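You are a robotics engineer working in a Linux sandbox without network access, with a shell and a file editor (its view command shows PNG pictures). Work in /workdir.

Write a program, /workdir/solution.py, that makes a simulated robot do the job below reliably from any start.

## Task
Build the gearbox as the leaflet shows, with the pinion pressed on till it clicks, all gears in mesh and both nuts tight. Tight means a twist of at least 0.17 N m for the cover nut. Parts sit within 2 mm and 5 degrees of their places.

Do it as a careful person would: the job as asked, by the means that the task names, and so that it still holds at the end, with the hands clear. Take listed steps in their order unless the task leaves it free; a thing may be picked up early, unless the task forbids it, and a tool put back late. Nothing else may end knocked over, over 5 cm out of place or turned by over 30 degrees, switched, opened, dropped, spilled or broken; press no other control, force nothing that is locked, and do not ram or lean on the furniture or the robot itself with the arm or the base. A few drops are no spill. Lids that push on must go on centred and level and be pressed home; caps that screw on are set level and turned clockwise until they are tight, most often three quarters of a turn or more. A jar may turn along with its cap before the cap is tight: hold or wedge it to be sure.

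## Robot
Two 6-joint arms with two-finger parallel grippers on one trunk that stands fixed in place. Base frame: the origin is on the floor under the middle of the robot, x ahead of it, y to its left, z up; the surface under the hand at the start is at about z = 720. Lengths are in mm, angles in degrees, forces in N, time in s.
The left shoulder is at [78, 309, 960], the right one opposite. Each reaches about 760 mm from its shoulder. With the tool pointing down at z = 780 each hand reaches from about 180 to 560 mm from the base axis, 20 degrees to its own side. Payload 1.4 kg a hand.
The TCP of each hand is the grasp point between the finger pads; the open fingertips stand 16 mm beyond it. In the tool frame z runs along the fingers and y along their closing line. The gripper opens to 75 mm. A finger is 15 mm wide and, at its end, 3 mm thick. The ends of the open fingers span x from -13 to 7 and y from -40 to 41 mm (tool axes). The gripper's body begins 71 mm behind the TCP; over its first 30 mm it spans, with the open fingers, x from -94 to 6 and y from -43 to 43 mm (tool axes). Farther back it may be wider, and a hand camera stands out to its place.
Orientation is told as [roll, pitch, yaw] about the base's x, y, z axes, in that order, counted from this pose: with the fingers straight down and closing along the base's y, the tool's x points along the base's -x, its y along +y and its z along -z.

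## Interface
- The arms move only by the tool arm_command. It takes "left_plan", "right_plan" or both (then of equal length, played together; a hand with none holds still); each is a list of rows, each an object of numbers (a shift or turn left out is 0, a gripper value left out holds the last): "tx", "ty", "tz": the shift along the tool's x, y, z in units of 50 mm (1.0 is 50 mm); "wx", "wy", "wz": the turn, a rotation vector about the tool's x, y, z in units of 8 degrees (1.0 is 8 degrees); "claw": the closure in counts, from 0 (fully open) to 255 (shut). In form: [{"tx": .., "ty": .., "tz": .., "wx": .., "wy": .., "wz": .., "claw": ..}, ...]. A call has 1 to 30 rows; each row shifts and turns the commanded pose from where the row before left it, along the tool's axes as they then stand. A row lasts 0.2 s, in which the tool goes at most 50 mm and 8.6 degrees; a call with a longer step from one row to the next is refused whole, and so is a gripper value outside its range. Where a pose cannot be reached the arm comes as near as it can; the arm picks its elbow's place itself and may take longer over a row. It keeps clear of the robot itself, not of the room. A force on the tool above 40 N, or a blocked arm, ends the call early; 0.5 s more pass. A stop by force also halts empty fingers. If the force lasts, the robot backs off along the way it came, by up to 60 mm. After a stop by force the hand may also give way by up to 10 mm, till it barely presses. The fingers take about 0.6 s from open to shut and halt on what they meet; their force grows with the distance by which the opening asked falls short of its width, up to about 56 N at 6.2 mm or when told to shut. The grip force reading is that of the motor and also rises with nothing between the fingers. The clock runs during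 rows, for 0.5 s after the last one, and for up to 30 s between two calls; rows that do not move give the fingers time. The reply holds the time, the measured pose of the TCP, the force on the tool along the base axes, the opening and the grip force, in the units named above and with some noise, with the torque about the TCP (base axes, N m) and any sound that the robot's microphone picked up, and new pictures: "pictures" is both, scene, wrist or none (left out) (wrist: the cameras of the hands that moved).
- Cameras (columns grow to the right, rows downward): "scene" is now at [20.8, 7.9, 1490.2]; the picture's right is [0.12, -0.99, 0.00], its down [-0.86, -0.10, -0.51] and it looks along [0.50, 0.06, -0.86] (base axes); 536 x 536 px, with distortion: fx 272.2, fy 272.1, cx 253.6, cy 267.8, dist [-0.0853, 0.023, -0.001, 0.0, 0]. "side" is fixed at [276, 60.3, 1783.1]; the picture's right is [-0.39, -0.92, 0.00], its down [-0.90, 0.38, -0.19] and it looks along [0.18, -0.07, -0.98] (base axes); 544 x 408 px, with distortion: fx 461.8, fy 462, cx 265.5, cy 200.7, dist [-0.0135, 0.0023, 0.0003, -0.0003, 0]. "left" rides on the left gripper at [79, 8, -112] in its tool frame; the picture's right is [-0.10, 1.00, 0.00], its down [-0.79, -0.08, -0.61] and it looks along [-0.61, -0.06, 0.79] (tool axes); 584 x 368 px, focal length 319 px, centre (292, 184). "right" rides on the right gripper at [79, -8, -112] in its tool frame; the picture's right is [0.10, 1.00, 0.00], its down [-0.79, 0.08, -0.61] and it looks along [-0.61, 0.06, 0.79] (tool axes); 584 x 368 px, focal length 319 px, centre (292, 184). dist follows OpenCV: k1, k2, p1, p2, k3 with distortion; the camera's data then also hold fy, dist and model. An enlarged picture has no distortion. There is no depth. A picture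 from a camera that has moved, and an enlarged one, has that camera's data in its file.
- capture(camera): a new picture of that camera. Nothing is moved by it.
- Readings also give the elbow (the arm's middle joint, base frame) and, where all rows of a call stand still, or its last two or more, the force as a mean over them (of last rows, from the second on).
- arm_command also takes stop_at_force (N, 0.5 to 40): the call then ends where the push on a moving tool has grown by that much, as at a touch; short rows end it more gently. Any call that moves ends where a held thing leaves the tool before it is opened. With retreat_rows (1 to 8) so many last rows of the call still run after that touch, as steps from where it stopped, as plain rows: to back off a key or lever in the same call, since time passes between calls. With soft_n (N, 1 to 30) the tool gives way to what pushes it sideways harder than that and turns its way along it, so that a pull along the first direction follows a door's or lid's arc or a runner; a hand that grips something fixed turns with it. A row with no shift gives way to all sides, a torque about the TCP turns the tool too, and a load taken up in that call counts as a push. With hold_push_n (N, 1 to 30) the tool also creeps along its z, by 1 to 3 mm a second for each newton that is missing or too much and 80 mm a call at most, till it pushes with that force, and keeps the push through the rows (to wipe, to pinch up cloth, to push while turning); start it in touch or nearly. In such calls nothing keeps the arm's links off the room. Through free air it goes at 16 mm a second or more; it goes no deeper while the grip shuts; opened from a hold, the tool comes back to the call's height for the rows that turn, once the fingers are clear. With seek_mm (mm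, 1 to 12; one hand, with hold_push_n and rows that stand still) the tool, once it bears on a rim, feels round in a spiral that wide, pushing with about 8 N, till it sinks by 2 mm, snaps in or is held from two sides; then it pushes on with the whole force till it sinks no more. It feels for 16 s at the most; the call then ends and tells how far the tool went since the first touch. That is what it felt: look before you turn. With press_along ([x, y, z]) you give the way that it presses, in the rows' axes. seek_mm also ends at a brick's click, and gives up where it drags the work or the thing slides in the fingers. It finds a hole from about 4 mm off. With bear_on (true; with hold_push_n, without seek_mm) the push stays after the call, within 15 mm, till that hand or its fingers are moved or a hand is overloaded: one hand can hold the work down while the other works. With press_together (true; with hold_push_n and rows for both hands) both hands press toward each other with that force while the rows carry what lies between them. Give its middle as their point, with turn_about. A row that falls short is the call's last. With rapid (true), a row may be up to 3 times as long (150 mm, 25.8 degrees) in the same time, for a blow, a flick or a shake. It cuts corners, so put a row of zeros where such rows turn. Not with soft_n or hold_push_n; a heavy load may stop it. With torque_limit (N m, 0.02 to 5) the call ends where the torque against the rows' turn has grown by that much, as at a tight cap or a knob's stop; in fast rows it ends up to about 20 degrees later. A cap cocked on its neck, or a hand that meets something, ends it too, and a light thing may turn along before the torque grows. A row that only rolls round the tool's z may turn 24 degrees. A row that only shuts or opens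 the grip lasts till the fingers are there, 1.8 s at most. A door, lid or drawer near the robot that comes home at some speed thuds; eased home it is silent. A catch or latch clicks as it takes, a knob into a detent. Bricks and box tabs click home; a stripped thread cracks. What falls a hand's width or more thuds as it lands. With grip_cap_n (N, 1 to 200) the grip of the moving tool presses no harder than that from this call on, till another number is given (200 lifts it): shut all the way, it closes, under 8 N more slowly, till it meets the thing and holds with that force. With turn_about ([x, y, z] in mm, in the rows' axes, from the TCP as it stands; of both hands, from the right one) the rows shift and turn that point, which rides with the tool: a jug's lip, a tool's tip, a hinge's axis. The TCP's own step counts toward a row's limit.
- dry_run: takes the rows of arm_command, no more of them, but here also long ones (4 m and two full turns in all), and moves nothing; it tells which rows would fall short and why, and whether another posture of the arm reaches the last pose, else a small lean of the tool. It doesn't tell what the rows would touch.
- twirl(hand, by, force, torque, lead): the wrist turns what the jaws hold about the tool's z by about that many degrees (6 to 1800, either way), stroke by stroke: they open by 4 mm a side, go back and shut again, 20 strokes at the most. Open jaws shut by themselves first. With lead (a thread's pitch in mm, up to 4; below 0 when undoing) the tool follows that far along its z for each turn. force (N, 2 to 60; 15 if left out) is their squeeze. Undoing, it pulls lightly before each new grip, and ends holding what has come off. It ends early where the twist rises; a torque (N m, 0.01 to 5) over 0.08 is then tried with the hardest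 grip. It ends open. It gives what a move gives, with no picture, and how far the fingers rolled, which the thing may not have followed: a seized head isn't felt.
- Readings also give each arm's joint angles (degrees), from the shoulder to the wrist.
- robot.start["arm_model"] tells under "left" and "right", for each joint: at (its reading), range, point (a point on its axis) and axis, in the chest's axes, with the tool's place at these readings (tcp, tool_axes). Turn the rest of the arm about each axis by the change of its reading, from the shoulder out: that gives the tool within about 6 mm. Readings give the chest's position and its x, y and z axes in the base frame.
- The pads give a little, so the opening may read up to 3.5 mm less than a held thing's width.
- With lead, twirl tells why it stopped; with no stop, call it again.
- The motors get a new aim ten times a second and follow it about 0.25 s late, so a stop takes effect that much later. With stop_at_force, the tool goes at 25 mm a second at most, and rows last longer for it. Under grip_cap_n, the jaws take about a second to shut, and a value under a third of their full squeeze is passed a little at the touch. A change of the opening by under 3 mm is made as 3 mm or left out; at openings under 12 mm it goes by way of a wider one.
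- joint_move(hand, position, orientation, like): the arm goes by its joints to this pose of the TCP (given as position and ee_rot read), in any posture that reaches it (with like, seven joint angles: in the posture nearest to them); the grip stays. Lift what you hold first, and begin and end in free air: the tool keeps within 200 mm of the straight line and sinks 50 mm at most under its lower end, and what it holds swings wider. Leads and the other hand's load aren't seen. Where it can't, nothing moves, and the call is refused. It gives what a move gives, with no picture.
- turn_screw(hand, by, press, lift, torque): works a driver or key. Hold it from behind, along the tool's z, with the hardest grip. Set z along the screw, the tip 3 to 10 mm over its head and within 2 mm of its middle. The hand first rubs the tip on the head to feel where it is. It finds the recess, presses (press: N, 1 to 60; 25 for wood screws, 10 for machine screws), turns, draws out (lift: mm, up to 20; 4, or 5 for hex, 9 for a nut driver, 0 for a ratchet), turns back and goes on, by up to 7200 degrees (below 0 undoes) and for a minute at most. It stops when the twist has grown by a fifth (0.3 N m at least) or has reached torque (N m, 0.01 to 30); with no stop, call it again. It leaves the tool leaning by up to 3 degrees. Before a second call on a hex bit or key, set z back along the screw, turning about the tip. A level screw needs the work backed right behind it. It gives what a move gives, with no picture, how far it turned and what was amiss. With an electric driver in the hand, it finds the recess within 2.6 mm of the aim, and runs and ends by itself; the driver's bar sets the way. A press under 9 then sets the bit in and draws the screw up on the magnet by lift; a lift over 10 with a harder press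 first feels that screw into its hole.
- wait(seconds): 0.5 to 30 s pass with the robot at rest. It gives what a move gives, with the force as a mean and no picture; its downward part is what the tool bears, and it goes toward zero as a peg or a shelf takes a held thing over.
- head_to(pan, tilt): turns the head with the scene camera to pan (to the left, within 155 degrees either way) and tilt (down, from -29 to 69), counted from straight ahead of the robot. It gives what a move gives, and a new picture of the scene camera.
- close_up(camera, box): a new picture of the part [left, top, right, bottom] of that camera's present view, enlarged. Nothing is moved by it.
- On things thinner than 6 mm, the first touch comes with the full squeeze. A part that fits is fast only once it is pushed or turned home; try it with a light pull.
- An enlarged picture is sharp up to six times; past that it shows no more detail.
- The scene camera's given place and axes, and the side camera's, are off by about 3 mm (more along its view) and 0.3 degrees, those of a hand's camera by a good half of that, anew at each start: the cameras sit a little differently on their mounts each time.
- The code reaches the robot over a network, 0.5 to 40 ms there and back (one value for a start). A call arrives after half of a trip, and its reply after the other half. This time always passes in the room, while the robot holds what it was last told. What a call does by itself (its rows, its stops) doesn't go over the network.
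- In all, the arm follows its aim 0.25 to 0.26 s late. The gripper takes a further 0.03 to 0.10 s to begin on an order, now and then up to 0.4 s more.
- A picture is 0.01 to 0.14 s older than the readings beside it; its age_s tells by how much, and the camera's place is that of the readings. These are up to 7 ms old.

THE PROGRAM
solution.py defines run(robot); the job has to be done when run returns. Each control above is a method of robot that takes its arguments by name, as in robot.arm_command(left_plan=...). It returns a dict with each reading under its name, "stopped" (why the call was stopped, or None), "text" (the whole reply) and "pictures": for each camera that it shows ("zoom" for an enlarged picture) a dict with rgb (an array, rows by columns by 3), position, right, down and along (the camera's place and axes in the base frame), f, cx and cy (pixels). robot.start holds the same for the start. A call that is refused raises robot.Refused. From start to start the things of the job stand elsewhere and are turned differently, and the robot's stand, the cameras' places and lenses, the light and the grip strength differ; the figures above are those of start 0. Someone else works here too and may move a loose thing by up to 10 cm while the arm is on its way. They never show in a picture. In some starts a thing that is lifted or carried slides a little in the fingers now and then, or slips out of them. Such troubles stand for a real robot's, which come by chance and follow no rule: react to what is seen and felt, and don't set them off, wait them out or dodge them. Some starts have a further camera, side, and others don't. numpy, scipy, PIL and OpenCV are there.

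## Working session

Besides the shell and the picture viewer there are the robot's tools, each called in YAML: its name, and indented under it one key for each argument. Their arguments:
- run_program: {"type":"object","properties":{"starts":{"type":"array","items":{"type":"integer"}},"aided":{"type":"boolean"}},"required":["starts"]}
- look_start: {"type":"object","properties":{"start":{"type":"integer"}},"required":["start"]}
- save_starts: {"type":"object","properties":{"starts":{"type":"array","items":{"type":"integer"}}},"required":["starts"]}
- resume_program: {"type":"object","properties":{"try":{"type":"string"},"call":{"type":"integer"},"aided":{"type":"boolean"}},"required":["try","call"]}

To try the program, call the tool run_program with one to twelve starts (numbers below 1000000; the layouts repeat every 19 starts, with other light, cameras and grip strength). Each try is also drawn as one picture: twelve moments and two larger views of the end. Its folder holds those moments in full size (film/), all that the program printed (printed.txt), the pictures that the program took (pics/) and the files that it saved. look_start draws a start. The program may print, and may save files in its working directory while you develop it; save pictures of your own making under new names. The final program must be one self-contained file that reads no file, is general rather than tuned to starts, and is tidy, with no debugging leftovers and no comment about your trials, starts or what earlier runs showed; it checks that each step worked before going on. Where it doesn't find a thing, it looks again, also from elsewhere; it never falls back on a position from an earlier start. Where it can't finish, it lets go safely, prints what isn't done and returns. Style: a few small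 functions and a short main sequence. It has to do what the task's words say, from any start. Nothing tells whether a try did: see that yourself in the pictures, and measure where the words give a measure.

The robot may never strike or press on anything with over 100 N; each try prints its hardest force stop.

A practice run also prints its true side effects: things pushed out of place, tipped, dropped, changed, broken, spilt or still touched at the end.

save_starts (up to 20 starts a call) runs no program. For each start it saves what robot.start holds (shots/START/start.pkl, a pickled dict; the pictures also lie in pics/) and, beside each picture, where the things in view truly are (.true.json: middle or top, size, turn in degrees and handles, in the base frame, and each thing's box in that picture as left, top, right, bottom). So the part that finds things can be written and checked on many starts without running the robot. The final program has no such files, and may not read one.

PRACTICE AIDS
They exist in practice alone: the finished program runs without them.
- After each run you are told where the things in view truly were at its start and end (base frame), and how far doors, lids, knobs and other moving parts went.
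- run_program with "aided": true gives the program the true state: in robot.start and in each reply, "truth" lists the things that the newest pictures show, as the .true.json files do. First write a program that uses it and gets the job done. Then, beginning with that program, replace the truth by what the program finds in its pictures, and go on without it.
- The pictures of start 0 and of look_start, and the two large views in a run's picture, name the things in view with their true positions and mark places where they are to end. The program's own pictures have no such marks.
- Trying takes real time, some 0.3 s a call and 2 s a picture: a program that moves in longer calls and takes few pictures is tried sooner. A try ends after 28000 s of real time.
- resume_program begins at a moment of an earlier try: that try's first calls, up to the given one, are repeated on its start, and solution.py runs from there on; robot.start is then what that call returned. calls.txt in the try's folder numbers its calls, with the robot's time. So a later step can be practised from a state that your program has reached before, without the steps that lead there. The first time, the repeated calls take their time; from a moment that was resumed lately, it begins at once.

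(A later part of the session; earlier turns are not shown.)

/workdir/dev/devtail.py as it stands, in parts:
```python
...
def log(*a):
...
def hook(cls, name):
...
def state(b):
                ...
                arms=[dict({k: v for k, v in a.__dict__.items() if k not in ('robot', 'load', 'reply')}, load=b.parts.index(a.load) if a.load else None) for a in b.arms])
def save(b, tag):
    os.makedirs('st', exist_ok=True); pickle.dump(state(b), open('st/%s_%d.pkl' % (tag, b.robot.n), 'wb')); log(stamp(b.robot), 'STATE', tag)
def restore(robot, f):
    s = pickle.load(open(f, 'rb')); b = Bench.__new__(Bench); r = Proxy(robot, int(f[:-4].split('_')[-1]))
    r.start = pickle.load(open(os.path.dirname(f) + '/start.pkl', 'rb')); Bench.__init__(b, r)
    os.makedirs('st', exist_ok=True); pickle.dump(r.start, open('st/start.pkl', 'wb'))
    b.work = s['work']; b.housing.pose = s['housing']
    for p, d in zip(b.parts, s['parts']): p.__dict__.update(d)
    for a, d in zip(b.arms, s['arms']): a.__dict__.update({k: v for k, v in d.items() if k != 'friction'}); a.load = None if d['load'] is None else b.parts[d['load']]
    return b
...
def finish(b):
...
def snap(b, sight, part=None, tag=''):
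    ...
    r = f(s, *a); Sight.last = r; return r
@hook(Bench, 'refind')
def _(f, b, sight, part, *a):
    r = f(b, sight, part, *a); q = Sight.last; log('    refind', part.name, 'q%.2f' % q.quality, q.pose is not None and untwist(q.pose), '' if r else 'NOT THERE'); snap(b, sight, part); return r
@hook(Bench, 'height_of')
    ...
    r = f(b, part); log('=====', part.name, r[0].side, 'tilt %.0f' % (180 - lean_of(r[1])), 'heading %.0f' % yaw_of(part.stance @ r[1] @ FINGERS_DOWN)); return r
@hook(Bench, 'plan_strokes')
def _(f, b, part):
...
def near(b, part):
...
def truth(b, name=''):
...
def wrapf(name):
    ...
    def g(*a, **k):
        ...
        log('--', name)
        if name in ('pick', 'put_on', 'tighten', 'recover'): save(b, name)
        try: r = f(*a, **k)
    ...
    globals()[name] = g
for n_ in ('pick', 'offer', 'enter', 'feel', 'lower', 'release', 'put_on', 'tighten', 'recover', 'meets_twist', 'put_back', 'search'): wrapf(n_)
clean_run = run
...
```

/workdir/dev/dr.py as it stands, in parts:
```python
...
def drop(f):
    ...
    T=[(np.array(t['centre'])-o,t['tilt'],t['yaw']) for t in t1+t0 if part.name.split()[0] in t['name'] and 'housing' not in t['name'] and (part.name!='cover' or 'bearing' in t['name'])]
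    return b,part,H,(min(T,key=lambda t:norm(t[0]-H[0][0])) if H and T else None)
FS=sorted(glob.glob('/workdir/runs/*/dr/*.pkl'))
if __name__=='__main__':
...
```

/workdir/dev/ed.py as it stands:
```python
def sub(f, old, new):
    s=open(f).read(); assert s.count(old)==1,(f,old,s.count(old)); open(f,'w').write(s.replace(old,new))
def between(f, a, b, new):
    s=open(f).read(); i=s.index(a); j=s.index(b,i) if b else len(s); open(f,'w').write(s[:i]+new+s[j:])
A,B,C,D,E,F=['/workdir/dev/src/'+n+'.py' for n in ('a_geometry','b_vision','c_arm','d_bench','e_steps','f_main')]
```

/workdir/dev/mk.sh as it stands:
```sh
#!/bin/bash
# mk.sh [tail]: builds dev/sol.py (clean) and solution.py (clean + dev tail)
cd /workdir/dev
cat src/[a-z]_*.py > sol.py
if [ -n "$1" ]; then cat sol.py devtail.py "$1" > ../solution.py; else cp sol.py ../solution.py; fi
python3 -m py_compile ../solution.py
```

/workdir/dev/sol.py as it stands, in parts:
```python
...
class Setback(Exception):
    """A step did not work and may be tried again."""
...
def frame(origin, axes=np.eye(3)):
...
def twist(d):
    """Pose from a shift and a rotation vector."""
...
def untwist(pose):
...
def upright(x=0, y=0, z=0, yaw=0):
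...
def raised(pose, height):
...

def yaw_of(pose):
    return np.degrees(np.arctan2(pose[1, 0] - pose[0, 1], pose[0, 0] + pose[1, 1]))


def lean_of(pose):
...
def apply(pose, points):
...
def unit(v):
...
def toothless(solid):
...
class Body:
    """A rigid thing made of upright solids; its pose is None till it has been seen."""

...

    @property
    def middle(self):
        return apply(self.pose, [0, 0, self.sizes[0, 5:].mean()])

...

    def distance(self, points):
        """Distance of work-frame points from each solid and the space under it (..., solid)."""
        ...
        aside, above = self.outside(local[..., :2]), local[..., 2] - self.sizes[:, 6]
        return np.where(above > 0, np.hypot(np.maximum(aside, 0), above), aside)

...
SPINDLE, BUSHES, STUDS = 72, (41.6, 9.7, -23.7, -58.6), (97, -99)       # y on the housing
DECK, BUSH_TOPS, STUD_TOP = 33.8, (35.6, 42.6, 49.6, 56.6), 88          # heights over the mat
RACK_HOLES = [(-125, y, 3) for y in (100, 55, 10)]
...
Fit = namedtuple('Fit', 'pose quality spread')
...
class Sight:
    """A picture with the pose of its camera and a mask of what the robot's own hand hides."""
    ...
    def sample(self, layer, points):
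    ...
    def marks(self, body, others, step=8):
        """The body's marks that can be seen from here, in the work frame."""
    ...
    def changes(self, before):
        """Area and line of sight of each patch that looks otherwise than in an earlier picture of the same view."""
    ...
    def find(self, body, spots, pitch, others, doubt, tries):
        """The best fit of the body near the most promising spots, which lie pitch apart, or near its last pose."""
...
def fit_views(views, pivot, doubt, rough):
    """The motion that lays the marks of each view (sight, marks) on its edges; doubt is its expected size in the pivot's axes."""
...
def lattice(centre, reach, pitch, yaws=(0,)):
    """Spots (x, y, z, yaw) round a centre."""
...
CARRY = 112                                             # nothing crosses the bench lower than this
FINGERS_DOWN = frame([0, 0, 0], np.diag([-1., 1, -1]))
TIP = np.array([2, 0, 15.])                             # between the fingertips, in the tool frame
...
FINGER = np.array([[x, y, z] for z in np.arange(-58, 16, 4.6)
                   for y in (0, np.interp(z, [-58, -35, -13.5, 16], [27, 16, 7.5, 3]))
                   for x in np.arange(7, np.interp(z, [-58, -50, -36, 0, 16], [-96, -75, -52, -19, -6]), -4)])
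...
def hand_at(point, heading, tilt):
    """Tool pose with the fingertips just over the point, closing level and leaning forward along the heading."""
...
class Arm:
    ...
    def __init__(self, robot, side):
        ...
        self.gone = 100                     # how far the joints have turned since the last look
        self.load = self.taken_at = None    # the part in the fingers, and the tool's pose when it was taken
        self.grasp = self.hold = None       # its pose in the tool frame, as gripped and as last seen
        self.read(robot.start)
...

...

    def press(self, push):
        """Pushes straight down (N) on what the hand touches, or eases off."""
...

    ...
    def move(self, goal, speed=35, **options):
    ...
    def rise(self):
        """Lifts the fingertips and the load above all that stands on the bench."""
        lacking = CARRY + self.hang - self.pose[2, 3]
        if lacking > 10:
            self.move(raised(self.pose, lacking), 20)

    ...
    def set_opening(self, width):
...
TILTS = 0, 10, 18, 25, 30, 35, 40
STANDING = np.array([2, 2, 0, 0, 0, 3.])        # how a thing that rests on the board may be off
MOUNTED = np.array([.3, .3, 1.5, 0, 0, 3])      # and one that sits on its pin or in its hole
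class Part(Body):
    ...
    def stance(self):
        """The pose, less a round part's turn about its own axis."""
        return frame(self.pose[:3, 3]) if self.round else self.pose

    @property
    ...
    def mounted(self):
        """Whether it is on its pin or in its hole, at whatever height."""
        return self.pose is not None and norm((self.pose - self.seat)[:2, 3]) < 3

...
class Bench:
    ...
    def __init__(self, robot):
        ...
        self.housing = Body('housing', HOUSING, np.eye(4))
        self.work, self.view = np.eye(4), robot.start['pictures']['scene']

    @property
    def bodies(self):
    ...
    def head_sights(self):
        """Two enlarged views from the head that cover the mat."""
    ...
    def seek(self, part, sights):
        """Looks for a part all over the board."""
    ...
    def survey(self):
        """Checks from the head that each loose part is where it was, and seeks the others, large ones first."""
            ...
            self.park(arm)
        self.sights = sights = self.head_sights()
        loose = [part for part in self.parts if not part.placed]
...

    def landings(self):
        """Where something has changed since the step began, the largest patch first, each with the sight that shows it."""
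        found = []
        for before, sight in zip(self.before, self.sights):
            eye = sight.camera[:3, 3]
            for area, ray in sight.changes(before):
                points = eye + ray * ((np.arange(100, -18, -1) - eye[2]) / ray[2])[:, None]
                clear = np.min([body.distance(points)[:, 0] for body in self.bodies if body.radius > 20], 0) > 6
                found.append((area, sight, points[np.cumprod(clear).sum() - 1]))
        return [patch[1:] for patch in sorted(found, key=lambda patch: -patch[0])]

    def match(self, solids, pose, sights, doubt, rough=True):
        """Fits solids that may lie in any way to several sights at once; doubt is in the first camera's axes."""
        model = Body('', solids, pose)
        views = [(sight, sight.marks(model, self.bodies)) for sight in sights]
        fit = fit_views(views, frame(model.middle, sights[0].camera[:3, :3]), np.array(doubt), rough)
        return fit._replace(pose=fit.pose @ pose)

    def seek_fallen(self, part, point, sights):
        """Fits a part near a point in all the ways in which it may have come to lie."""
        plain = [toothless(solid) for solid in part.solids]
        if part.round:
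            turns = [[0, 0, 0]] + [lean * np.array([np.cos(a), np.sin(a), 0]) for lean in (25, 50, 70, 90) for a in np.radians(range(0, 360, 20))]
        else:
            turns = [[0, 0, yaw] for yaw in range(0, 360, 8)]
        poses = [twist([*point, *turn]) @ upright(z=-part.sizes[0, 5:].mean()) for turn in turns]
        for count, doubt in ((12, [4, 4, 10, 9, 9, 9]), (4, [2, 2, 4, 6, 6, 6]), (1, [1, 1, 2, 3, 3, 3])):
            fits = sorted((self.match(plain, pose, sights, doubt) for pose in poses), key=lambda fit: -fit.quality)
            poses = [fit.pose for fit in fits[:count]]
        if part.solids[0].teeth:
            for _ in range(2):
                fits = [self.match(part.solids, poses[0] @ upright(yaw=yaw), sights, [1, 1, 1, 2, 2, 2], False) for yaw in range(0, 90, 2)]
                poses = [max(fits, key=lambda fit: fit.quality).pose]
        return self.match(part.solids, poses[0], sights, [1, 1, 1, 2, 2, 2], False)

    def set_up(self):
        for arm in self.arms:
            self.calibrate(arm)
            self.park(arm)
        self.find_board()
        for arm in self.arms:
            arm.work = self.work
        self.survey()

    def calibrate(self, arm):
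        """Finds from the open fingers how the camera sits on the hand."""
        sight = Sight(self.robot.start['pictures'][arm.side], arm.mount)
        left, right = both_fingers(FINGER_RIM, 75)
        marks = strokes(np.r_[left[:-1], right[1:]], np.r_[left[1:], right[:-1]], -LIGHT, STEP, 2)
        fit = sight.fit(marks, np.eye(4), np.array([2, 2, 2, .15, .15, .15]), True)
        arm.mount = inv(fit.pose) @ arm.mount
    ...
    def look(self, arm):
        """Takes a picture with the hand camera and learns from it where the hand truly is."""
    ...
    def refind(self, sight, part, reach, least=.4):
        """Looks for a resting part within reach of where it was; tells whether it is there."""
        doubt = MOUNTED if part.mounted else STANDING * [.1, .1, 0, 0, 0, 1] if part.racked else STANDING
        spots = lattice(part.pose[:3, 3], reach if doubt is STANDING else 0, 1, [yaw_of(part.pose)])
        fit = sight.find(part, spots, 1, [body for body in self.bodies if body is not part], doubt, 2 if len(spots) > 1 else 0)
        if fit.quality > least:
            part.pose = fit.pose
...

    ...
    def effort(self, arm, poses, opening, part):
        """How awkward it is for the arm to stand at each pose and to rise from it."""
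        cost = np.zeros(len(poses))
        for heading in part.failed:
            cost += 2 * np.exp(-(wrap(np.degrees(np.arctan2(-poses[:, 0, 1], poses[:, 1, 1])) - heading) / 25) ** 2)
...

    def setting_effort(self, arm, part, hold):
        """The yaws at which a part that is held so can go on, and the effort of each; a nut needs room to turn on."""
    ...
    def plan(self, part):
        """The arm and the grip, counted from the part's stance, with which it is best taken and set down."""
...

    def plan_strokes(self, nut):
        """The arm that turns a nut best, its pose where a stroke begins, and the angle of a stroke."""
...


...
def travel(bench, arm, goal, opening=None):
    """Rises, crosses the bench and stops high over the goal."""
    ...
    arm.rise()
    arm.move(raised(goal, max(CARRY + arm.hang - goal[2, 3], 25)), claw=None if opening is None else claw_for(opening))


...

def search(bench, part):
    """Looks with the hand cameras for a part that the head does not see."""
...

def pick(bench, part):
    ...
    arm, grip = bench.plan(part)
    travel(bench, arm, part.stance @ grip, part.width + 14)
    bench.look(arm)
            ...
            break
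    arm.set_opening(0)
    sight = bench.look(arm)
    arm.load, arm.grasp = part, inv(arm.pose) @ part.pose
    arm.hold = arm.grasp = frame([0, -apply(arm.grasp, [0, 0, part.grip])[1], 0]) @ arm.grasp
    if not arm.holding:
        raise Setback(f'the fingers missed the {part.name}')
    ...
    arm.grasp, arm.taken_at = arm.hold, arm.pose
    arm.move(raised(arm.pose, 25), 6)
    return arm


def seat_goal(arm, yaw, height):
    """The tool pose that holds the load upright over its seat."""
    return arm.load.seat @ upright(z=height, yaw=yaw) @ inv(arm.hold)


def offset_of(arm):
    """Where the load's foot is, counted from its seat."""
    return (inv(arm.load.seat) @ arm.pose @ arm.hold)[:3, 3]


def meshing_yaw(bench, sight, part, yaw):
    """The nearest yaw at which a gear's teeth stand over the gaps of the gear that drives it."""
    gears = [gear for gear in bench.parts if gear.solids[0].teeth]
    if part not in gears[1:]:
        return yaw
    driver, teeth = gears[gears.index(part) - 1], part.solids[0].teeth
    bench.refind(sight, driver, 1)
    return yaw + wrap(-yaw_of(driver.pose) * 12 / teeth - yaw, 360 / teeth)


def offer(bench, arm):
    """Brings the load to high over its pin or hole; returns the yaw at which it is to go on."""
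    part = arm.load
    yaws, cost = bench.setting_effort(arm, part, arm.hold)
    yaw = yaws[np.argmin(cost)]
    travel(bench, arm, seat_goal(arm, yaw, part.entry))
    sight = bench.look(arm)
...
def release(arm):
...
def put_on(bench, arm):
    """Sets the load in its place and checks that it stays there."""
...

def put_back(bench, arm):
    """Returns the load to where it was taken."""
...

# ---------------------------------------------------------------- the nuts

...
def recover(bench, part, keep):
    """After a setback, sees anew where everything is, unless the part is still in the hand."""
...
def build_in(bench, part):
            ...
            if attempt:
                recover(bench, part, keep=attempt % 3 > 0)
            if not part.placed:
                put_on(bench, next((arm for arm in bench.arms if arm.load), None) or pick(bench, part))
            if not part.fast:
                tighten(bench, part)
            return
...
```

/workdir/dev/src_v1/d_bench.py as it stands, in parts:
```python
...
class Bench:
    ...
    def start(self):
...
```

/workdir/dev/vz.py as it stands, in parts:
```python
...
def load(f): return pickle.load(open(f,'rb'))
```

```bash
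cd /workdir/dev; cp -r src src_v4; cat > /tmp/e1.py <<'EOF'
import sys; sys.path.insert(0,'/workdir/dev')
from ed import *
# ---- geometry
sub(A,'''def yaw_of(pose):''','''def turned(pose, point, axis):
    """The pose, turned about a point in the shortest way that lays its z along the axis."""
    way = np.cross(pose[:3, 2], axis)
    return twist([*point, *np.degrees(np.arctan2(norm(way), pose[:3, 2] @ axis)) * unit(way)]) @ frame(-point) @ pose


def yaw_of(pose):''')
sub(A,'''        return np.where(above > 0, np.hypot(np.maximum(aside, 0), above), aside)''','''        return np.where(above > 0, np.hypot(np.maximum(aside, 0), above), np.maximum(aside, above))''')
sub(A,'''DECK, BUSH_TOPS, STUD_TOP = 33.8, (35.6, 42.6, 49.6, 56.6), 88          # heights over the mat''','''TABLE, DECK, STUD_TOP = -20, 33.8, 88                                   # heights over the mat
BUSH_TOPS = 35.6, 42.6, 49.6, 56.6''')
# ---- arm
between(C,'''    @property
    def hang(self):''','''    @property
    def friction''','''    def headroom(self, pose):
        """How much higher than at this pose the hand and its load must be to cross the bench."""
        points = np.vstack([FINGER, self.hold[:3, 3]]) if self.load else FINGER
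        return CARRY - apply(pose, points * [1, 0, 1])[:, 2].min()

''')
sub(C,'''        lacking = CARRY + self.hang - self.pose[2, 3]
        if lacking > 10:
            self.move(raised(self.pose, lacking), 20)''','''        if self.headroom(self.pose) > 10:
            self.move(raised(self.pose, self.headroom(self.pose)), 20)''')
sub(C,'''    def press(self, push):''','''    def touch(self, goal):
        """Goes down to the goal and on till the hand or its load rests lightly on what is there."""
        self.move(raised(goal, -3), 4, free=False)
        self.press(2)

    def press(self, push):''')
# ---- bench
sub(D,'''        return frame(self.pose[:3, 3]) if self.round else self.pose
''','''        return turned(frame(self.pose[:3, 3]), self.pose[:3, 3], self.pose[:3, 2]) if self.round else self.pose

    @property
    def askew(self):
        return lean_of(self.pose) > 3

    @property
    def lying(self):
        return lean_of(self.pose) > 55

    def levelled(self):
        """The nearest pose in which the part stands or lies flat at height 0, with its middle over the origin."""
        pose = turned(frame(-self.middle) @ self.pose, np.zeros(3), self.pose[:3, 2] * ([1, 1, 0] if self.lying else [0, 0, 1]))
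        return raised(pose, self.radius if self.lying else -pose[2, 3])

    def grips_across(self, pose, tilt):
        """Tool poses for taking the part where it lies at a pose, with the hand heading for its foot."""
        heading = np.degrees(np.arctan2(-pose[1, 2], -pose[0, 2]))
        points = apply(pose, np.outer([.8, .65, .5], [0, 0, self.height])) - [0, 0, self.radius - 1]
        return np.array([hand_at(point, heading, tilt) for point in points])
''')
sub(D,'''        return self.pose is not None and norm((self.pose - self.seat)[:2, 3]) < 3''','''        return self.pose is not None and norm((self.pose - self.seat)[:2, 3]) < 3 and lean_of(self.pose) < 8''')
sub(D,'''        self.work, self.view = np.eye(4), robot.start['pictures']['scene']
''','''        self.work, self.view = np.eye(4), robot.start['pictures']['scene']
        self.before = self.sights = []      # from the head: when the present step began, and the latest
''')
between(D,'''        self.sights = sights = self.head_sights()''','''    def landings''','''        self.sights = self.head_sights()
        loose = [part for part in self.parts if not part.placed]
        for part in loose:
            if part.pose is not None and (part.askew or not any(self.refind(sight, part, 2, .5) for sight in self.sights)):
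                part.pose = None
        for part in sorted(loose, key=lambda part: -part.radius):
            if part.pose is None:
                self.seek(part, self.sights)

''')
between(D,'''    def landings''','''    def set_up''','''    def landings(self):
        """Where something has changed since the step began, each with the sight that shows it; likely places first."""
        patches, found = [], []
        for before, sight in zip(self.before, self.sights):
            eye = sight.camera[:3, 3]
            for area, ray in sight.changes(before):
                points = eye + ray * ((np.arange(100, TABLE + 2, -1) - eye[2]) / ray[2])[:, None]
                clear = np.min([body.distance(points)[:, 0] for body in self.bodies if body.radius > 20], 0) > 6
                point = points[np.cumprod(clear).sum() - 1]
                emptied = any(norm(point[:2] - apply(arm.taken_at, TIP)[:2]) < 25 for arm in self.arms)
                patches.append(((emptied, -area), sight, point))
        for _, sight, point in sorted(patches, key=lambda patch: patch[0]):
            if all(norm(point - other) > 12 for _, other in found):
                found.append((sight, point))
        return found

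    def match(self, solids, pose, sights, doubt, rough=True):
        """Fits solids that may lie in any way to several sights at once."""
        model = Body('', solids, pose)
        views = [(sight, sight.marks(model, self.bodies)) for sight in sights]
        fit = fit_views(views, frame(model.middle), np.array(doubt), rough)
        return fit._replace(pose=fit.pose @ pose)

    def best_matches(self, count, solids, poses, sights, doubt, rough=True):
        fits = [self.match(solids, pose, sights, doubt, rough) for pose in poses]
        return [fit.pose for fit in sorted(fits, key=lambda fit: -fit.quality)[:count]]

    def seek_fallen(self, part, point, sights):
        """Fits a part near a point to the first sight in all the ways in which it may lie, then finds its depth by the others."""
        plain, back = [toothless(solid) for solid in part.solids], unit(sights[0].camera[:3, 3] - point)
        if part.round:
            leans = (15, 30, 50) if part.radius > 20 else (25, 50, 70, 90)
            ways = [np.eye(4)] + [upright(yaw=yaw) @ twist([0, 0, 0, lean, 0, 0]) for lean in leans for yaw in range(0, 360, 20)]
        else:
            ways = [upright(yaw=yaw) @ upright(y=y) for yaw in range(0, 360, 8) for y in range(-60, 61, 15)]
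        poses = [frame(point + 8 * back) @ way @ upright(z=-part.sizes[0, 5:].mean()) for way in ways]
        poses = self.best_matches(14, plain, poses, sights[:1], [5, 5, 0, 8, 8, 8])
        poses = [frame(back * depth) @ pose for pose in poses for depth in range(-16, 33, 8)]
        for count, doubt in ((8, [3, 3, 3, 8, 8, 8]), (3, [2, 2, 2, 5, 5, 5]), (1, [1, 1, 1, 3, 3, 3])):
            poses = self.best_matches(count, plain, poses, sights, doubt)
        for _ in range(2 * bool(part.solids[0].teeth)):
            poses = [poses[0] @ upright(yaw=yaw) for yaw in range(0, 180, 2)]
            poses = self.best_matches(1, part.solids, poses, sights, [1, 1, 1, 2, 2, 2], False)
        fit = self.match(part.solids, poses[0], sights, [1, 1, 1, 2, 2, 2], False)
        part.pose = fit.pose
        middle, level, part.pose = part.middle, part.levelled(), None
        for floor in (TABLE, 0, DECK):
            flat = self.match(part.solids, upright(*middle[:2], floor) @ level, sights, STANDING)
            if flat.quality > fit.quality - .04:
                return flat
        return fit

''')
sub(D,'''        self.survey()

    def calibrate''','''        self.survey()
        for name in ('axle', 'pillar', 'nut'):
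            alike = [part for part in self.parts if part.name == name]
            poses = sorted((part.pose for part in alike), key=lambda pose: np.inf if pose is None else -pose[1, 3])
            for part, pose in zip(alike, poses):
                part.pose = pose

    def calibrate''')
between(D,'''        doubt = MOUNTED if part.mounted else''','''        if fit.quality > least:''','''        pose, others = part.pose, [body for body in self.bodies if body is not part]
        if part.askew:
            fit = sight.fit(sight.marks(part, others), frame(part.middle), np.array([1, 1, .1, .1, .1, 1]) * (reach / 2 + 1), True)
            fit = fit._replace(pose=fit.pose @ pose)
        else:
            doubt = MOUNTED if part.mounted else STANDING * [.1, .1, 0, 0, 0, 1] if part.racked else STANDING
            spots = lattice(pose[:3, 3], reach if doubt is STANDING else 0, 1, [yaw_of(pose)])
            fit = sight.find(part, spots, 1, others, doubt, 2 if len(spots) > 1 else 0)
''')
sub(D,'''        cost = np.zeros(len(poses))
        for heading in part.failed:''','''        cost = (np.degrees(poses[:, 2, 1]) / 15) ** 2
        for heading in part.failed:''')
sub(D,'''    def plan_strokes(self, nut):''','''    def plan_lying(self, part, for_seat):
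        """The effort, arm and grip for a lying part, of which either end may serve as the foot."""
        options = []
        for pose in (part.pose, part.pose @ twist([0, 0, part.height, 180, 0, 0])):
            for arm in self.arms:
                for tilt in TILTS:
                    tools = part.grips_across(pose, tilt)
                    costs = self.effort(arm, tools, part.width + 14, part) + ((tilt - (30 if for_seat else 10)) / 20) ** 2
                    for tool, cost in zip(tools, costs):
                        if for_seat and cost < 100:
                            cost += self.setting_effort(arm, part, inv(tool) @ pose)[1].min()
                        options.append((cost, arm, pose, tool))
        cost, arm, part.pose, tool = min(options, key=lambda option: option[0])
        return cost, arm, inv(part.stance) @ tool

    def free_spot(self, arm):
        """Where a lying load is best laid on the mat so that it can be taken from there to its seat."""
        part = arm.load
        level = part.levelled()
        grip = inv(level) @ part.grips_across(level, 35)[0]
        poses = np.array([upright(*spot) @ level for spot in lattice([-100, 0, 0], [60, 180], 30, range(0, 360, 30))])
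        for body in self.bodies:
            if body is not part:
                points = poses[:, None, :3, 3] + poses[:, None, :3, 2] * np.linspace(0, part.height, 4)[:, None]
                poses = poses[body.distance(points)[..., body.sizes[:, 6] > 0].min((1, 2)) > part.radius + 10]
        later = [self.effort(other, poses @ grip, part.width + 14, part) + self.setting_effort(other, part, inv(grip))[1].min()
                 for other in self.arms]
        return poses[np.argmin(self.effort(arm, raised(poses @ inv(arm.hold), 8), part.width + 7, part) + np.min(later, 0))]

    def plan_strokes(self, nut):''')
sub(C,'''        self.load = self.taken_at = None    # the part in the fingers, and the tool's pose when it was taken
''','''        self.load = None                    # the part in the fingers
        self.taken_at = np.eye(4)           # the tool's pose when it was taken
''')
# ---- steps
sub(E,'max(CARRY + arm.hang - goal[2, 3], 25)','max(arm.headroom(goal), 25)')
between(E,'''def search(bench, part):''','''    travel(bench, arm, part.stance @ grip''','''def peer(bench, part, point):
    """Sights of a point from its left and from its right, by whichever hands get there best."""
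    sights = []
    for side in (-1, 1):
        headings = np.arange(20, 111, 10)
        poses = np.array([upright(*point[:2], CARRY, side * heading) @ hand_at([-50, 0, 0], 0, 0) for heading in headings])
        costs = np.array([bench.effort(arm, poses, 75, part) + ((headings - 65) / 25) ** 2 for arm in bench.arms])
        if costs.min() < 100:
            arm = bench.arms[costs.min(1).argmin()]
            travel(bench, arm, raised(poses[costs.min(0).argmin()], -25), 75)
            sights.append(bench.look(arm))
    return sights


def search(bench, part):
    """Looks with the hand cameras for a part that has fallen, or that the head does not see."""
    best = Fit(None, .4, None)
    for sight, point in bench.landings()[:4]:
        fit = bench.seek_fallen(part, point, [sight] + peer(bench, part, point))
        best = max(best, fit, key=lambda fit: fit.quality)
        if best.quality > .6:
            break
    part.pose = best.pose
    for arm, side in zip(bench.arms, (1, -1)):
        for y, heading in ((150, -45), (200, 10)):
            if part.pose is None:
                travel(bench, arm, hand_at([-60, side * y, 0], side * heading, 10))
                bench.seek(part, [bench.look(arm)])
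    if part.pose is None:
        raise Setback(f'the {part.name} is nowhere to be seen')


def pick(bench, part, arm, grip):
    """Takes a part from where it rests."""
''')
between(E,'''    arm.set_opening(0)
    sight = bench.look(arm)''','''    if not arm.holding:''','''    if part.lying:
        arm.touch(part.stance @ grip)
    arm.set_opening(0)
    sight = bench.look(arm)
    hold = inv(arm.pose) @ part.pose
    point = apply(hold, [0, 0, part.grip])
    arm.load = part
    arm.hold = arm.grasp = upright(y=-point[1]) @ turned(hold, point, hold[:3, 2] * [1, 0, 1])      # the pads centre it
''')
sub(E,'''    arm.move(raised(arm.pose, 25), 6)
    return arm


def seat_goal''','''    arm.move(raised(arm.pose, 25), 6)


def fetch(bench, part):
    """Takes a part so that it can go on, and returns the arm. One that lies awkwardly is first laid out on the mat."""
    if part.pose is None:
        raise Setback(f'the {part.name} has not been seen')
    if not part.lying:
        arm, grip = bench.plan(part)
    else:
        if part.middle[2] > part.radius + .5 or bench.plan_lying(part, for_seat=True)[0] > 20:
            lay_out(bench, part)
        cost, arm, grip = bench.plan_lying(part, for_seat=True)
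        if cost > 100:
            raise Setback(f'no hand can stand the {part.name} up')
    pick(bench, part, arm, grip)
    return arm


def lay_out(bench, part):
    cost, arm, grip = bench.plan_lying(part, for_seat=False)
    if cost > 200:
        raise Setback(f'no hand gets at the {part.name}')
    pick(bench, part, arm, grip)
    spot = bench.free_spot(arm)
    set_down(bench, arm, spot @ inv(arm.hold))
    part.pose = upright(*part.middle[:2]) @ part.levelled()


def seat_goal''')
between(E,'''def put_back(bench, arm):''','''# ---------------------------------------------------------------- the nuts''','''def set_down(bench, arm, goal):
    """Puts the load down off the housing."""
    travel(bench, arm, goal)
    for _ in range(2):
        bench.look(arm)
        arm.move(raised(goal, 22), 10)
    arm.touch(goal)
    release(arm)


''')
sub(E,'''    yaw = yaws[np.argmin(cost)]
    travel''','''    if cost.min() > 150:
        raise Setback(f'the {part.name} cannot go on as it is held')
    yaw = yaws[np.argmin(cost)]
    travel''')
sub(F,'put_back(bench, arm)','set_down(bench, arm, arm.taken_at)')
sub(F,'''                recover(bench, part, keep=attempt % 3 > 0)
''','''                recover(bench, part, keep=attempt % 3 > 0)
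            else:
                bench.survey()
                bench.before = bench.sights
''')
sub(F,'or pick(bench, part))','or fetch(bench, part))')
T='/workdir/dev/devtail.py'
sub(T,"'meets_twist', 'put_back', 'search')","'meets_twist', 'set_down', 'search', 'fetch', 'lay_out', 'peer', 'build_in')")
sub(T,"if name in ('pick', 'put_on', 'tighten', 'recover'): save(b, name)","if name in ('fetch', 'put_on', 'tighten', 'recover', 'build_in'): save(b, name)")
sub(T,'''def save(b, tag):
    os.makedirs('st', exist_ok=True); pickle.dump(state(b), open(''','''def pack(x): return (np.uint8(x.image), x.camera, x.focal, x.centre, x.free)
def unpack(x):
    s = Sight(dict(rgb=x[0], f=x[2], cx=x[3][0] + .5, cy=x[3][1] + .5), x[1]); s.free = x[4]; return s
def save(b, tag):
    os.makedirs('st', exist_ok=True); pickle.dump(dict(state(b), before=[pack(x) for x in b.before] if tag != 'build_in' else []), open(''')
sub(T,"    b.work = s['work']; b.housing.pose = s['housing']\n","    b.work = s['work']; b.housing.pose = s['housing']; b.before = [unpack(x) for x in s.get('before', [])]\n")
sub(T,"    return b\ndef begin","    for a in b.arms: a.taken_at = np.eye(4) if a.taken_at is None else a.taken_at\n    return b\ndef begin")
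sub(T,'''@hook(Bench, 'plan_strokes')''','''@hook(Bench, 'plan_lying')
def _(f, b, part, for_seat):
    r = f(b, part, for_seat); t = part.stance @ r[2]; log('===== lying', for_seat, part.name, 'cost %.1f' % r[0], r[1].side, 'tilt %.0f' % (180 - lean_of(t)), 'heading %.0f' % yaw_of(t @ FINGERS_DOWN), 'at', apply(r[2], TIP)); return r
@hook(Bench, 'free_spot')
def _(f, b, arm):
    r = f(b, arm); log('===== spot', apply(r, [0, 0, arm.load.height / 2]), 'axis', r[:3, 2]); return r
@hook(Bench, 'landings')
def _(f, b):
    r = f(b); log('    landings', [p for s, p in r]); return r
@hook(Bench, 'seek_fallen')
def _(f, b, part, point, sights):
    os.makedirs('fa', exist_ok=True); pickle.dump((b.parts.index(part), state(b), point, [pack(x) for x in sights], truth(b, part.name.split()[-1]), [pack(x) for x in b.before]), open('fa/%03d.pkl' % b.robot.n, 'wb'))
    r = f(b, part, point, sights); part.pose = r.pose; log('    fallen', part.name, 'q%.2f' % r.quality, apply(r.pose, [0, 0, part.height / 2]), 'axis', r.pose[:3, 2], 'lean %.0f' % lean_of(r.pose), 'true', near(b, part)); part.pose = None; return r
@hook(Bench, 'plan_strokes')''')
sub(T,"r = f(b, sight, part, *a); q = Sight.last; log('    refind', part.name, 'q%.2f' % q.quality, q.pose is not None and untwist(q.pose), '' if r else 'NOT THERE'); snap(b, sight, part); return r",
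 """askew = part.askew; r = f(b, sight, part, *a); q = Sight.lastfit._replace(pose=part.pose) if askew else Sight.last
    if sight.image.shape[1] == 584 or not r and sight.sample(sight.free, part.pose[:3, 3]): log('    refind', part.name, 'q%.2f' % q.quality, q.pose is not None and untwist(q.pose), *(['mid', part.middle, near(b, part)] if askew else []), '' if r else 'NOT THERE')
    if sight.image.shape[1] == 584: snap(b, sight, part)
    return r""")
sub(T,'''@hook(Bench, 'refind')''','''@hook(Sight, 'fit')
def _(f, s, *a):
    r = f(s, *a); Sight.lastfit = r; return r
@hook(Bench, 'refind')''')
EOF
python3 /tmp/e1.py && ./mk.sh x0.py && sed -i 's/for a,x in zip(b.arms,st\[.arms.\]): a.__dict__.update(x)/for a,x in zip(b.arms,st["arms"]): a.__dict__.update(x); a.taken_at=np.eye(4) if a.taken_at is None else a.taken_at/' dr.py; (python3 u17.py 0 > /tmp/a.txt & python3 u17.py 1 > /tmp/b.txt; wait); sort -n /tmp/a.txt /tmp/b.txt
```

```text
0 axle        q0.68 at [-97.8  23.7   5.2] lean 78 | err [ 27.2  13.7 -26.8] true lean 0 | start off [-1.9  0.4  0.8] 6s
1 pinion      q0.70 at [ 24.5 108.7  39.8] lean 0 | err [ 0.5 -0.3 -0.2] true lean 0 | start off [-1.7 -1.6  0.2] 8s
2 axle        q0.57 at [14.7 47.4 34.6] lean 78 | err [ 0.7  0.4 -2.4] true lean 90 | start off [-4.3 -1.4  5.4] 4s
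3 pillar      q0.64 at [ -2.3 141.6  11.9] lean 76 | err [-0.3 -0.4 -0.1] true lean 104 | start off [-1.8 -1.2 -5.9] 6s
4 axle        q0.66 at [-84.9 -46.3   3.1] lean 87 | err [-1.9 -0.3  0.1] true lean 90 | start off [-2.7  0.2  2.9] 8s
5 white gear  q0.69 at [-9.  35.8 47.2] lean 13 | err [ 0.  -0.2  0.2] true lean 13 | start off [-0.9 -1.5 -1.8] 14s
6 pillar      q0.71 at [  54.9 -192.1    7. ] lean 90 | err [-0.1 -0.1 -0. ] true lean 90 | start off [-5.1 -0.3 -1. ] 7s
7 blue gear   q0.21 at [  19.1 -174.9   20.7] lean 21 | err [-0.9 -0.9  2.7] true lean 127 | start off [ 2.7 -3.1 -7.3] 13s
8 nut         q0.70 at [-83.2  80.    6. ] lean 0 | err [-0.2 -0.  -0. ] true lean 0 | start off [-2.1 -1.4 -0.7] 4s
9 yellow gear q0.65 at [87.  87.2  8.5] lean 0 | err [0.  0.2 0.5] true lean 0 | start off [-4.  -2.3  3. ] 17s
10 red gear    q0.68 at [ -3.8 -10.2  57.5] lean 15 | err [ 0.2 -0.2  0.5] true lean 15 | start off [  1.6  -1.  -12.2] 12s
11 cover       q0.77 at [-68.5 -92.    7.9] lean 11 | err [-0.5 -0.  -0.1] true lean 11 | start off [-17.6 -14.1   0.6] 41s
12 axle        q0.56 at [19.7 62.9 36.8] lean 90 | err [ 0.7 -0.1 -1.2] true lean 93 | start off [-6.7 -3.2  3.2] 6s
13 pinion      q0.67 at [18.5 98.1 39.8] lean 0 | err [-0.5  0.1 -0.2] true lean 0 | start off [-0.8 -5.5  0.2] 7s
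14 axle        q0.58 at [ 94.6 -32.5  -4.2] lean 62 | err [-2.4  1.5 -7.2] true lean 90 | start off [-3.5 -2.1 10.2] 8s
15 pillar      q0.68 at [-116.7  194.2    7. ] lean 90 | err [ 0.3  0.2 -0. ] true lean 90 | start off [-2.5 -3.5 -1. ] 7s
16 nut         q0.75 at [-60.5 101.7   6. ] lean 0 | err [-0.5 -0.3 -0. ] true lean 0 | start off [-1.5 -1.3 -0.7] 5s
17 axle        q0.69 at [ -7.2 -20.3  62.3] lean 5 | err [-0.2  0.7 -0.7] true lean 5 | start off [  9.7  -1.6 -22.3] 7s
18 white gear  q0.74 at [-11.9  46.7  48.6] lean 16 | err [ 0.1 -0.3  0.6] true lean 16 | start off [ 5.5  3.4 -3.3] 17s
19 pillar      q0.79 at [  -5.6 -147.8    7. ] lean 90 | err [0.4 0.2 0. ] true lean 90 | start off [-4.4  0.9 -1. ] 6s
20 blue gear   q0.61 at [ 219.8 -148.1    1.2] lean 27 | err [ 1.8  0.9 -2.8] true lean 34 | start off [ -8.8  -0.3 -11.1] 12s
21 nut         q0.58 at [-80.4 205.2  -0.9] lean 77 | err [-20.4 103.2  -6.9] true lean 0 | start off [-6.6 -8.4  6.7] 6s
22 yellow gear q0.71 at [12.2 37.1 45.8] lean 6 | err [-0.8  0.1  0.8] true lean 8 | start off [-28.9  10.   -0.4] 15s
23 red gear    q0.71 at [-49.6   6.4  24.7] lean 50 | err [ 0.4 -0.6  0.7] true lean 51 | start off [  5.4  -1.9 -15.1] 10s
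24 cover       q0.80 at [-88.4   0.1  12.4] lean 4 | err [-0.4  0.1  0.4] true lean 4 | start off [ 9.  31.2 -3.9] 35s
```

```bash
cd /workdir/dev; ls ../runs/027_start103/st; sed -n '50,56p' ../runs/027_start103/calls.txt | cut -c1-200; cat x7.py; cat > x9.py <<'EOF'
def run(robot):
    b = restore(robot, '/workdir/runs/027_start103/st/recover_52.pkl')
    b.before = [Sight(dict(rgb=im, f=f, cx=c[0] + .5, cy=c[1] + .5), cam) for im, cam, f, c in pickle.load(open('/workdir/runs/027_start103/lk/head_005.pkl', 'rb'))[1]]
    p = b.parts[1]
    try:
        for k in range(3):
            try:
                recover(b, p, True)
                if not p.placed: put_on(b, next((arm for arm in b.arms if arm.load), None) or fetch(b, p))
                break
            except Setback as e: print(e)
    finally: finish(b)
EOF
./mk.sh x9.py; grep -n "SETBACK" ../runs/027_start103/dev.log | head -3
```

```text
pick_100.pkl
pick_127.pkl
pick_35.pkl
pick_5.pkl
pick_56.pkl
put_on_112.pkl
put_on_18.pkl
put_on_50.pkl
put_on_69.pkl
recover_127.pkl
recover_140.pkl
recover_152.pkl
recover_164.pkl
recover_176.pkl
recover_188.pkl
recover_200.pkl
recover_52.pkl
start.pkl
50 82.2 s arm_command
51 84.4 s arm_command
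52 86.8 s arm_command
53 88.1 s arm_command
54 91.0 s arm_command
55 91.0 s close_up
56 91.2 s close_up
def run(robot): go_on(robot, "/workdir/runs/016_start12/st/placed_359.pkl")
95:SETBACK in offer stopped in row 8 (left hand): the held thing left the tool; the commanded pose is now the measured one
236:SETBACK in pick the axle has not been seen
270:SETBACK in search the axle is nowhere to be seen
```

resume_program:
  try: "027_start103"
  call: 52
  aided: true

```text
start 103: the program ran to its end; ended at 262 s after 75 calls; force stops 1, the hardest at 44 N; side effects: gb axle on the floor; gb board is still touched; picture: runs/029_start103/film.png
truly, at the start (base frame, mm): gear axle middle [272.0, 190.0, 772.0], turned -90.0 degrees; gear axle middle [272.0, 145.0, 772.0], turned -90.0 degrees; gear axle middle [272.0, 100.0, 772.0], turned -90.0 degrees; white gear middle [372.0, -85.0, 748.0], turned -90.0 degrees; yellow gear middle [452.0, 345.0, 748.0], turned -90.0 degrees; red gear middle [367.0, 280.0, 748.0], turned -90.0 degrees; blue output gear middle [457.0, -165.0, 769.0], turned -90.0 degrees; cover pillar middle [352.0, 352.0, 760.0], turned -90.0 degrees; cover pillar middle [352.0, -172.0, 760.0], turned -90.0 degrees; bearing cover middle [262.0, -85.0, 752.0], turned -90.0 degrees; motor pinion middle [462.0, 260.0, 746.0], turned -90.0 degrees; cover nut middle [262.0, 345.0, 746.0], turned -90.0 degrees; cover nut middle [262.0, 285.0, 746.0], turned -90.0 degrees; motor spindle middle [397.0, 162.0, 779.0], turned to 0.0 degrees (shut 0.0, open 360.0); motor housing middle [397.0, 90.0, 784.0], turned -90.0 degrees; grey work board middle [357.0, 90.0, 739.0], turned -90.0 degrees
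truly, at the end (base frame, mm): gear axle middle [272.0, 145.0, 772.0], turned -90.0 degrees; gear axle middle [272.0, 100.0, 772.0], turned -90.0 degrees; white gear middle [372.0, -85.0, 748.0], turned -90.0 degrees; yellow gear middle [452.0, 345.0, 748.0], turned -90.0 degrees; red gear middle [367.0, 280.0, 748.0], turned -90.0 degrees; blue output gear middle [457.0, -165.0, 769.0], turned -90.0 degrees; cover pillar middle [352.0, 352.0, 760.0], turned -90.0 degrees; cover pillar middle [352.0, -172.0, 760.0], turned -90.0 degrees; bearing cover middle [262.0, -85.0, 752.0], turned -90.0 degrees; motor pinion middle [397.0, 163.0, 781.0], turned -149.0 degrees; cover nut middle [262.0, 345.0, 746.0], turned -90.0 degrees; cover nut middle [262.0, 285.0, 746.0], turned -90.0 degrees; grey work board middle [357.0, 90.0, 739.0], turned -90.0 degrees; motor housing middle [397.0, 91.0, 784.0], turned -90.0 degrees; gearbox leaflet middle [692.0, 97.0, 853.0], turned -89.0 degrees
truly, parts that move: motor spindle turns from 0 (shut) to 360 (open) degrees: 0 at the start, 0 to 0.9 on the way, 0.9 at the end
the fingers missed the axle
no hand can bring the axle to its place
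stopped in row 2 (left hand): the force on the tool passed its limit at 44 N (the readings are from after the stop); the commanded pose is now the measured one
```

```bash
cd /workdir/runs/029_start103; cut -c1-230 dev.log | grep -v "move n" | head -90
```

```text
-- recover
[52 0] STATE recover
[53 88] open 13 -> 13.0 0.0 
    seek axle False
-- search
    landings [array([ 63.11, 168.09,   6.  ]), array([-0.51, 71.38, 40.  ]), array([10.75, 18.32, 40.  ]), array([-115.97,  106.37,    6.  ])]
-- peer
[58 98] look l q0.90 sd0.30 corr [-0.67 -0.61  0.53 -0.21  0.22  0.23] tip [ 39.92 212.57 115.24]
[60 103] look l q0.92 sd0.22 corr [-0.29  0.58 -0.79  0.15 -0.24 -0.2 ] tip [ 38.47 124.81 113.56]
    fallen axle q0.41 [ 61.81 180.5    0.58] axis [-0.01  1.    0.01] lean 89 true (14.0, 19.0, 34.0, 123.0, 92)
-- peer
[62 112] look l q0.85 sd0.18 corr [ 0.6   0.02 -0.2   0.05  0.25  0.13] tip [-23.47 114.95 114.14]
[64 118] look l q0.86 sd0.16 corr [-0.44  0.57 -0.28  0.04 -0.18 -0.07] tip [-26.77  28.03 113.38]
    fallen axle q0.52 [-4.93 80.85 33.01] axis [-0.22 -0.14  0.97] lean 15 true (14.0, 19.0, 34.0, 123.0, 92)
-- peer
[66 127] look l q0.84 sd0.16 corr [ 0.4  -0.24 -0.32  0.17  0.21  0.06] tip [-13.89  63.56 112.22]
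[68 133] look l q0.82 sd0.16 corr [-0.11  0.68  0.06 -0.1  -0.17 -0.06] tip [-16.46 -26.54 113.41]
    fallen axle q0.67 [14.47 18.47 38.08] axis [-0.55  0.84  0.03] lean 88 true (14.0, 19.0, 34.0, 123.0, 92)
-- fetch
[68 133] STATE fetch
-- lay_out
===== lying False axle cost 2.9 left tilt 18 heading -57 at [ 0.3  -0.46 46.42]
-- pick
[70 142] look l q0.82 sd0.23 corr [-0.7  -0.7   0.2   0.13  0.29 -0.1 ] tip [  4.59  33.77 115.54]
[72 144] look l q0.81 sd0.13 corr [ 0.84 -0.16  1.19 -0.08 -0.18 -0.12] tip [ 4.44 32.96 70.52]
    refind axle q0.76 [  27.52   -1.38   37.22   49.62 -106.8  -119.77] mid [11.59 22.84 38.02] (14.0, 19.0, 34.0, 123.0, 92) 
[74 145] look l q0.78 sd0.11 corr [-0.15  0.28 -0.34 -0.01  0.1   0.1 ] tip [ 2.69 37.29 52.79]
    refind axle q0.88 [  30.34   -5.82   37.26   49.55 -106.84 -119.84] mid [14.45 18.43 38.07] (14.0, 19.0, 34.0, 123.0, 92) 
[76 147] look l q0.76 sd0.10 corr [ 0.31  0.27 -0.08  0.02 -0.02 -0.02] tip [ 3.33 35.08 38.99]
    refind axle q0.77 [  28.73   -3.23   37.25   49.62 -106.77 -119.77] mid [12.8  20.99 38.06] (14.0, 19.0, 34.0, 123.0, 92) 
[78 149] press 2 at [  2.95  35.76  35.23  -8.78 -16.58 -56.08] F[0.5, -0.1, 3.8] T[0.03, 0.1, -0.03] 
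[79 150] open 0 -> 11.5 55.7 
[80 150] look l q0.76 sd0.10 corr [0.53 0.75 0.3  0.05 0.01 0.02] tip [ 3.68 36.43 35.65]
SETBACK in pick the fingers missed the axle
-- recover
[80 150] STATE recover
    seek axle False
-- search
    landings [array([-0.55, 70.65, 40.  ]), array([ 63.17, 168.  ,   6.  ]), array([  7.38, -56.52,  40.  ]), array([-115.61,  106.3 ,    6.  ]), array([-1.45, 10.66, 40.  ]), array([  3.62, -22.41,  40.  ])]
-- peer
[86 163] look l q0.86 sd0.18 corr [-0.96 -1.6  -0.47 -0.19 -0.02  0.13] tip [-26.56 113.96 112.81]
[88 168] look l q0.88 sd0.16 corr [ 0.59  0.56 -0.68  0.12 -0.25  0.07] tip [-23.2   27.3  112.69]
    fallen axle q0.63 [ 0.92 69.4  27.34] axis [-0.2  -0.37  0.91] lean 25 true (-125.0, 54.0, 3.0, -90.0, 0)
-- fetch
[88 168] STATE fetch
SETBACK in fetch no hand can bring the axle to its place
-- recover
[88 168] STATE recover
    seek axle False
-- search
    landings [array([-0.52, 70.64, 40.  ]), array([ 63.15, 167.89,   6.  ]), array([  7.51, -56.67,  40.  ]), array([-115.79,  106.27,    6.  ]), array([-1.23, 10.48, 40.  ]), array([  3.66, -22.54,  40.  ])]
-- peer
[93 186] look l q0.86 sd0.18 corr [-0.49 -0.66  0.41 -0.11  0.28 -0.02] tip [-24.77 114.56 112.96]
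[95 191] look l q0.86 sd0.16 corr [ 0.32  0.58 -0.77  0.07 -0.16  0.03] tip [-25.13  25.95 114.33]
    fallen axle q0.59 [ 0.26 66.1  25.41] axis [-0.21 -0.28  0.94] lean 20 true (-125.0, 54.0, 3.0, -90.0, 0)
-- peer
[97 201] look l q0.91 sd0.30 corr [ 0.11 -1.39  0.63 -0.12  0.12 -0.05] tip [ 38.36 211.78 115.66]
[99 206] look l q0.92 sd0.23 corr [-0.21  0.8  -0.1   0.01 -0.24  0.02] tip [ 37.88 124.05 114.06]
    fallen axle q0.43 [ 61.56 179.48   1.62] axis [ 0.01 -1.   -0.03] lean 91 true (-125.0, 54.0, 3.0, -90.0, 0)
-- peer
[101 216] look l q0.85 sd0.17 corr [ 0.81  0.14 -0.93  0.3   0.28 -0.07] tip [-15.77 -11.39 111.65]
[103 221] look l q0.83 sd0.19 corr [-0.15  0.78 -0.57  0.01 -0.09  0.05] tip [ -18.36 -102.27  114.26]
    fallen axle q0.59 [  3.66 -57.76  29.  ] axis [-0.  0.  1.] lean 0 true (-125.0, 9.0, 3.0, -90.0, 0)
-- peer
[105 230] look l q0.91 sd0.36 corr [ 0.33 -0.8   1.56 -0.28 -0.13 -0.02] tip [-140.43  150.24  117.85]
[107 236] look l q0.91 sd0.28 corr [ 0.55  0.91  0.06 -0.13 -0.23 -0.14] tip [-140.32   63.55  113.7 ]
    fallen axle q0.77 [-114.36   91.9     9.48] axis [-0.    0.95  0.31] lean 72 true (-125.0, 54.0, 3.0, -90.0, 0)
-- fetch
[107 236] STATE fetch
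-- lay_out
===== lying False axle cost 121.3 left tilt 10 heading -90 at [-0.    0.13 46.36]
-- pick
[109 245] look l q0.80 sd0.21 corr [-1.25 -1.27  0.07  0.39  0.25 -0.21] tip [-114.57  108.    113.55]
[111 248] look l q0.85 sd0.14 corr [ 0.87  1.06  0.12  0.   -0.08  0.33] tip [-115.09  110.22   44.8 ]
    refind axle q0.52 [-115.71   66.55    0.37   -7.34 -103.19 -142.98] mid [-114.79   94.08    9.46] (-125.0, 54.0, 3.0, -90.0, 0) 
[113 249] look l q0.85 sd0.14 corr [ 0.06 -0.02  0.28 -0.02 -0.09  0.06] tip [-114.59  111.15   27.84]
    refind axle q0.60 [-113.01   63.84    0.39   -8.29 -103.57 -143.67] mid [-111.61   91.34    9.48] (-125.0, 54.0, 3.0, -90.0, 0) 
[119 255] look l q0.86 sd0.13 corr [-0.33  0.51  0.81  0.06  0.05 -0.04] tip [-113.76  110.17   18.24]
    refind axle q0.63 [-114.65   63.7     0.39   -9.8  -104.16 -144.73] mid [-112.49   91.15    9.49] (-125.0, 54.0, 3.0, -90.0, 0) 
[125 260] look l q0.89 sd0.13 corr [-0.35  0.38  0.66  0.19  0.06  0.05] tip [-113.63  109.94   17.77]
    refind axle q0.64 [-112.01   64.93    0.38   -7.75 -103.34 -143.29] mid [-110.88   92.45    9.48] (-125.0, 54.0, 3.0, -90.0, 0) 
SETBACK in pick stopped in row 2 (left hand): the force on the tool passed its limit at 44 N (the readings are from after the stop); the commanded pose is now the measured one
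```

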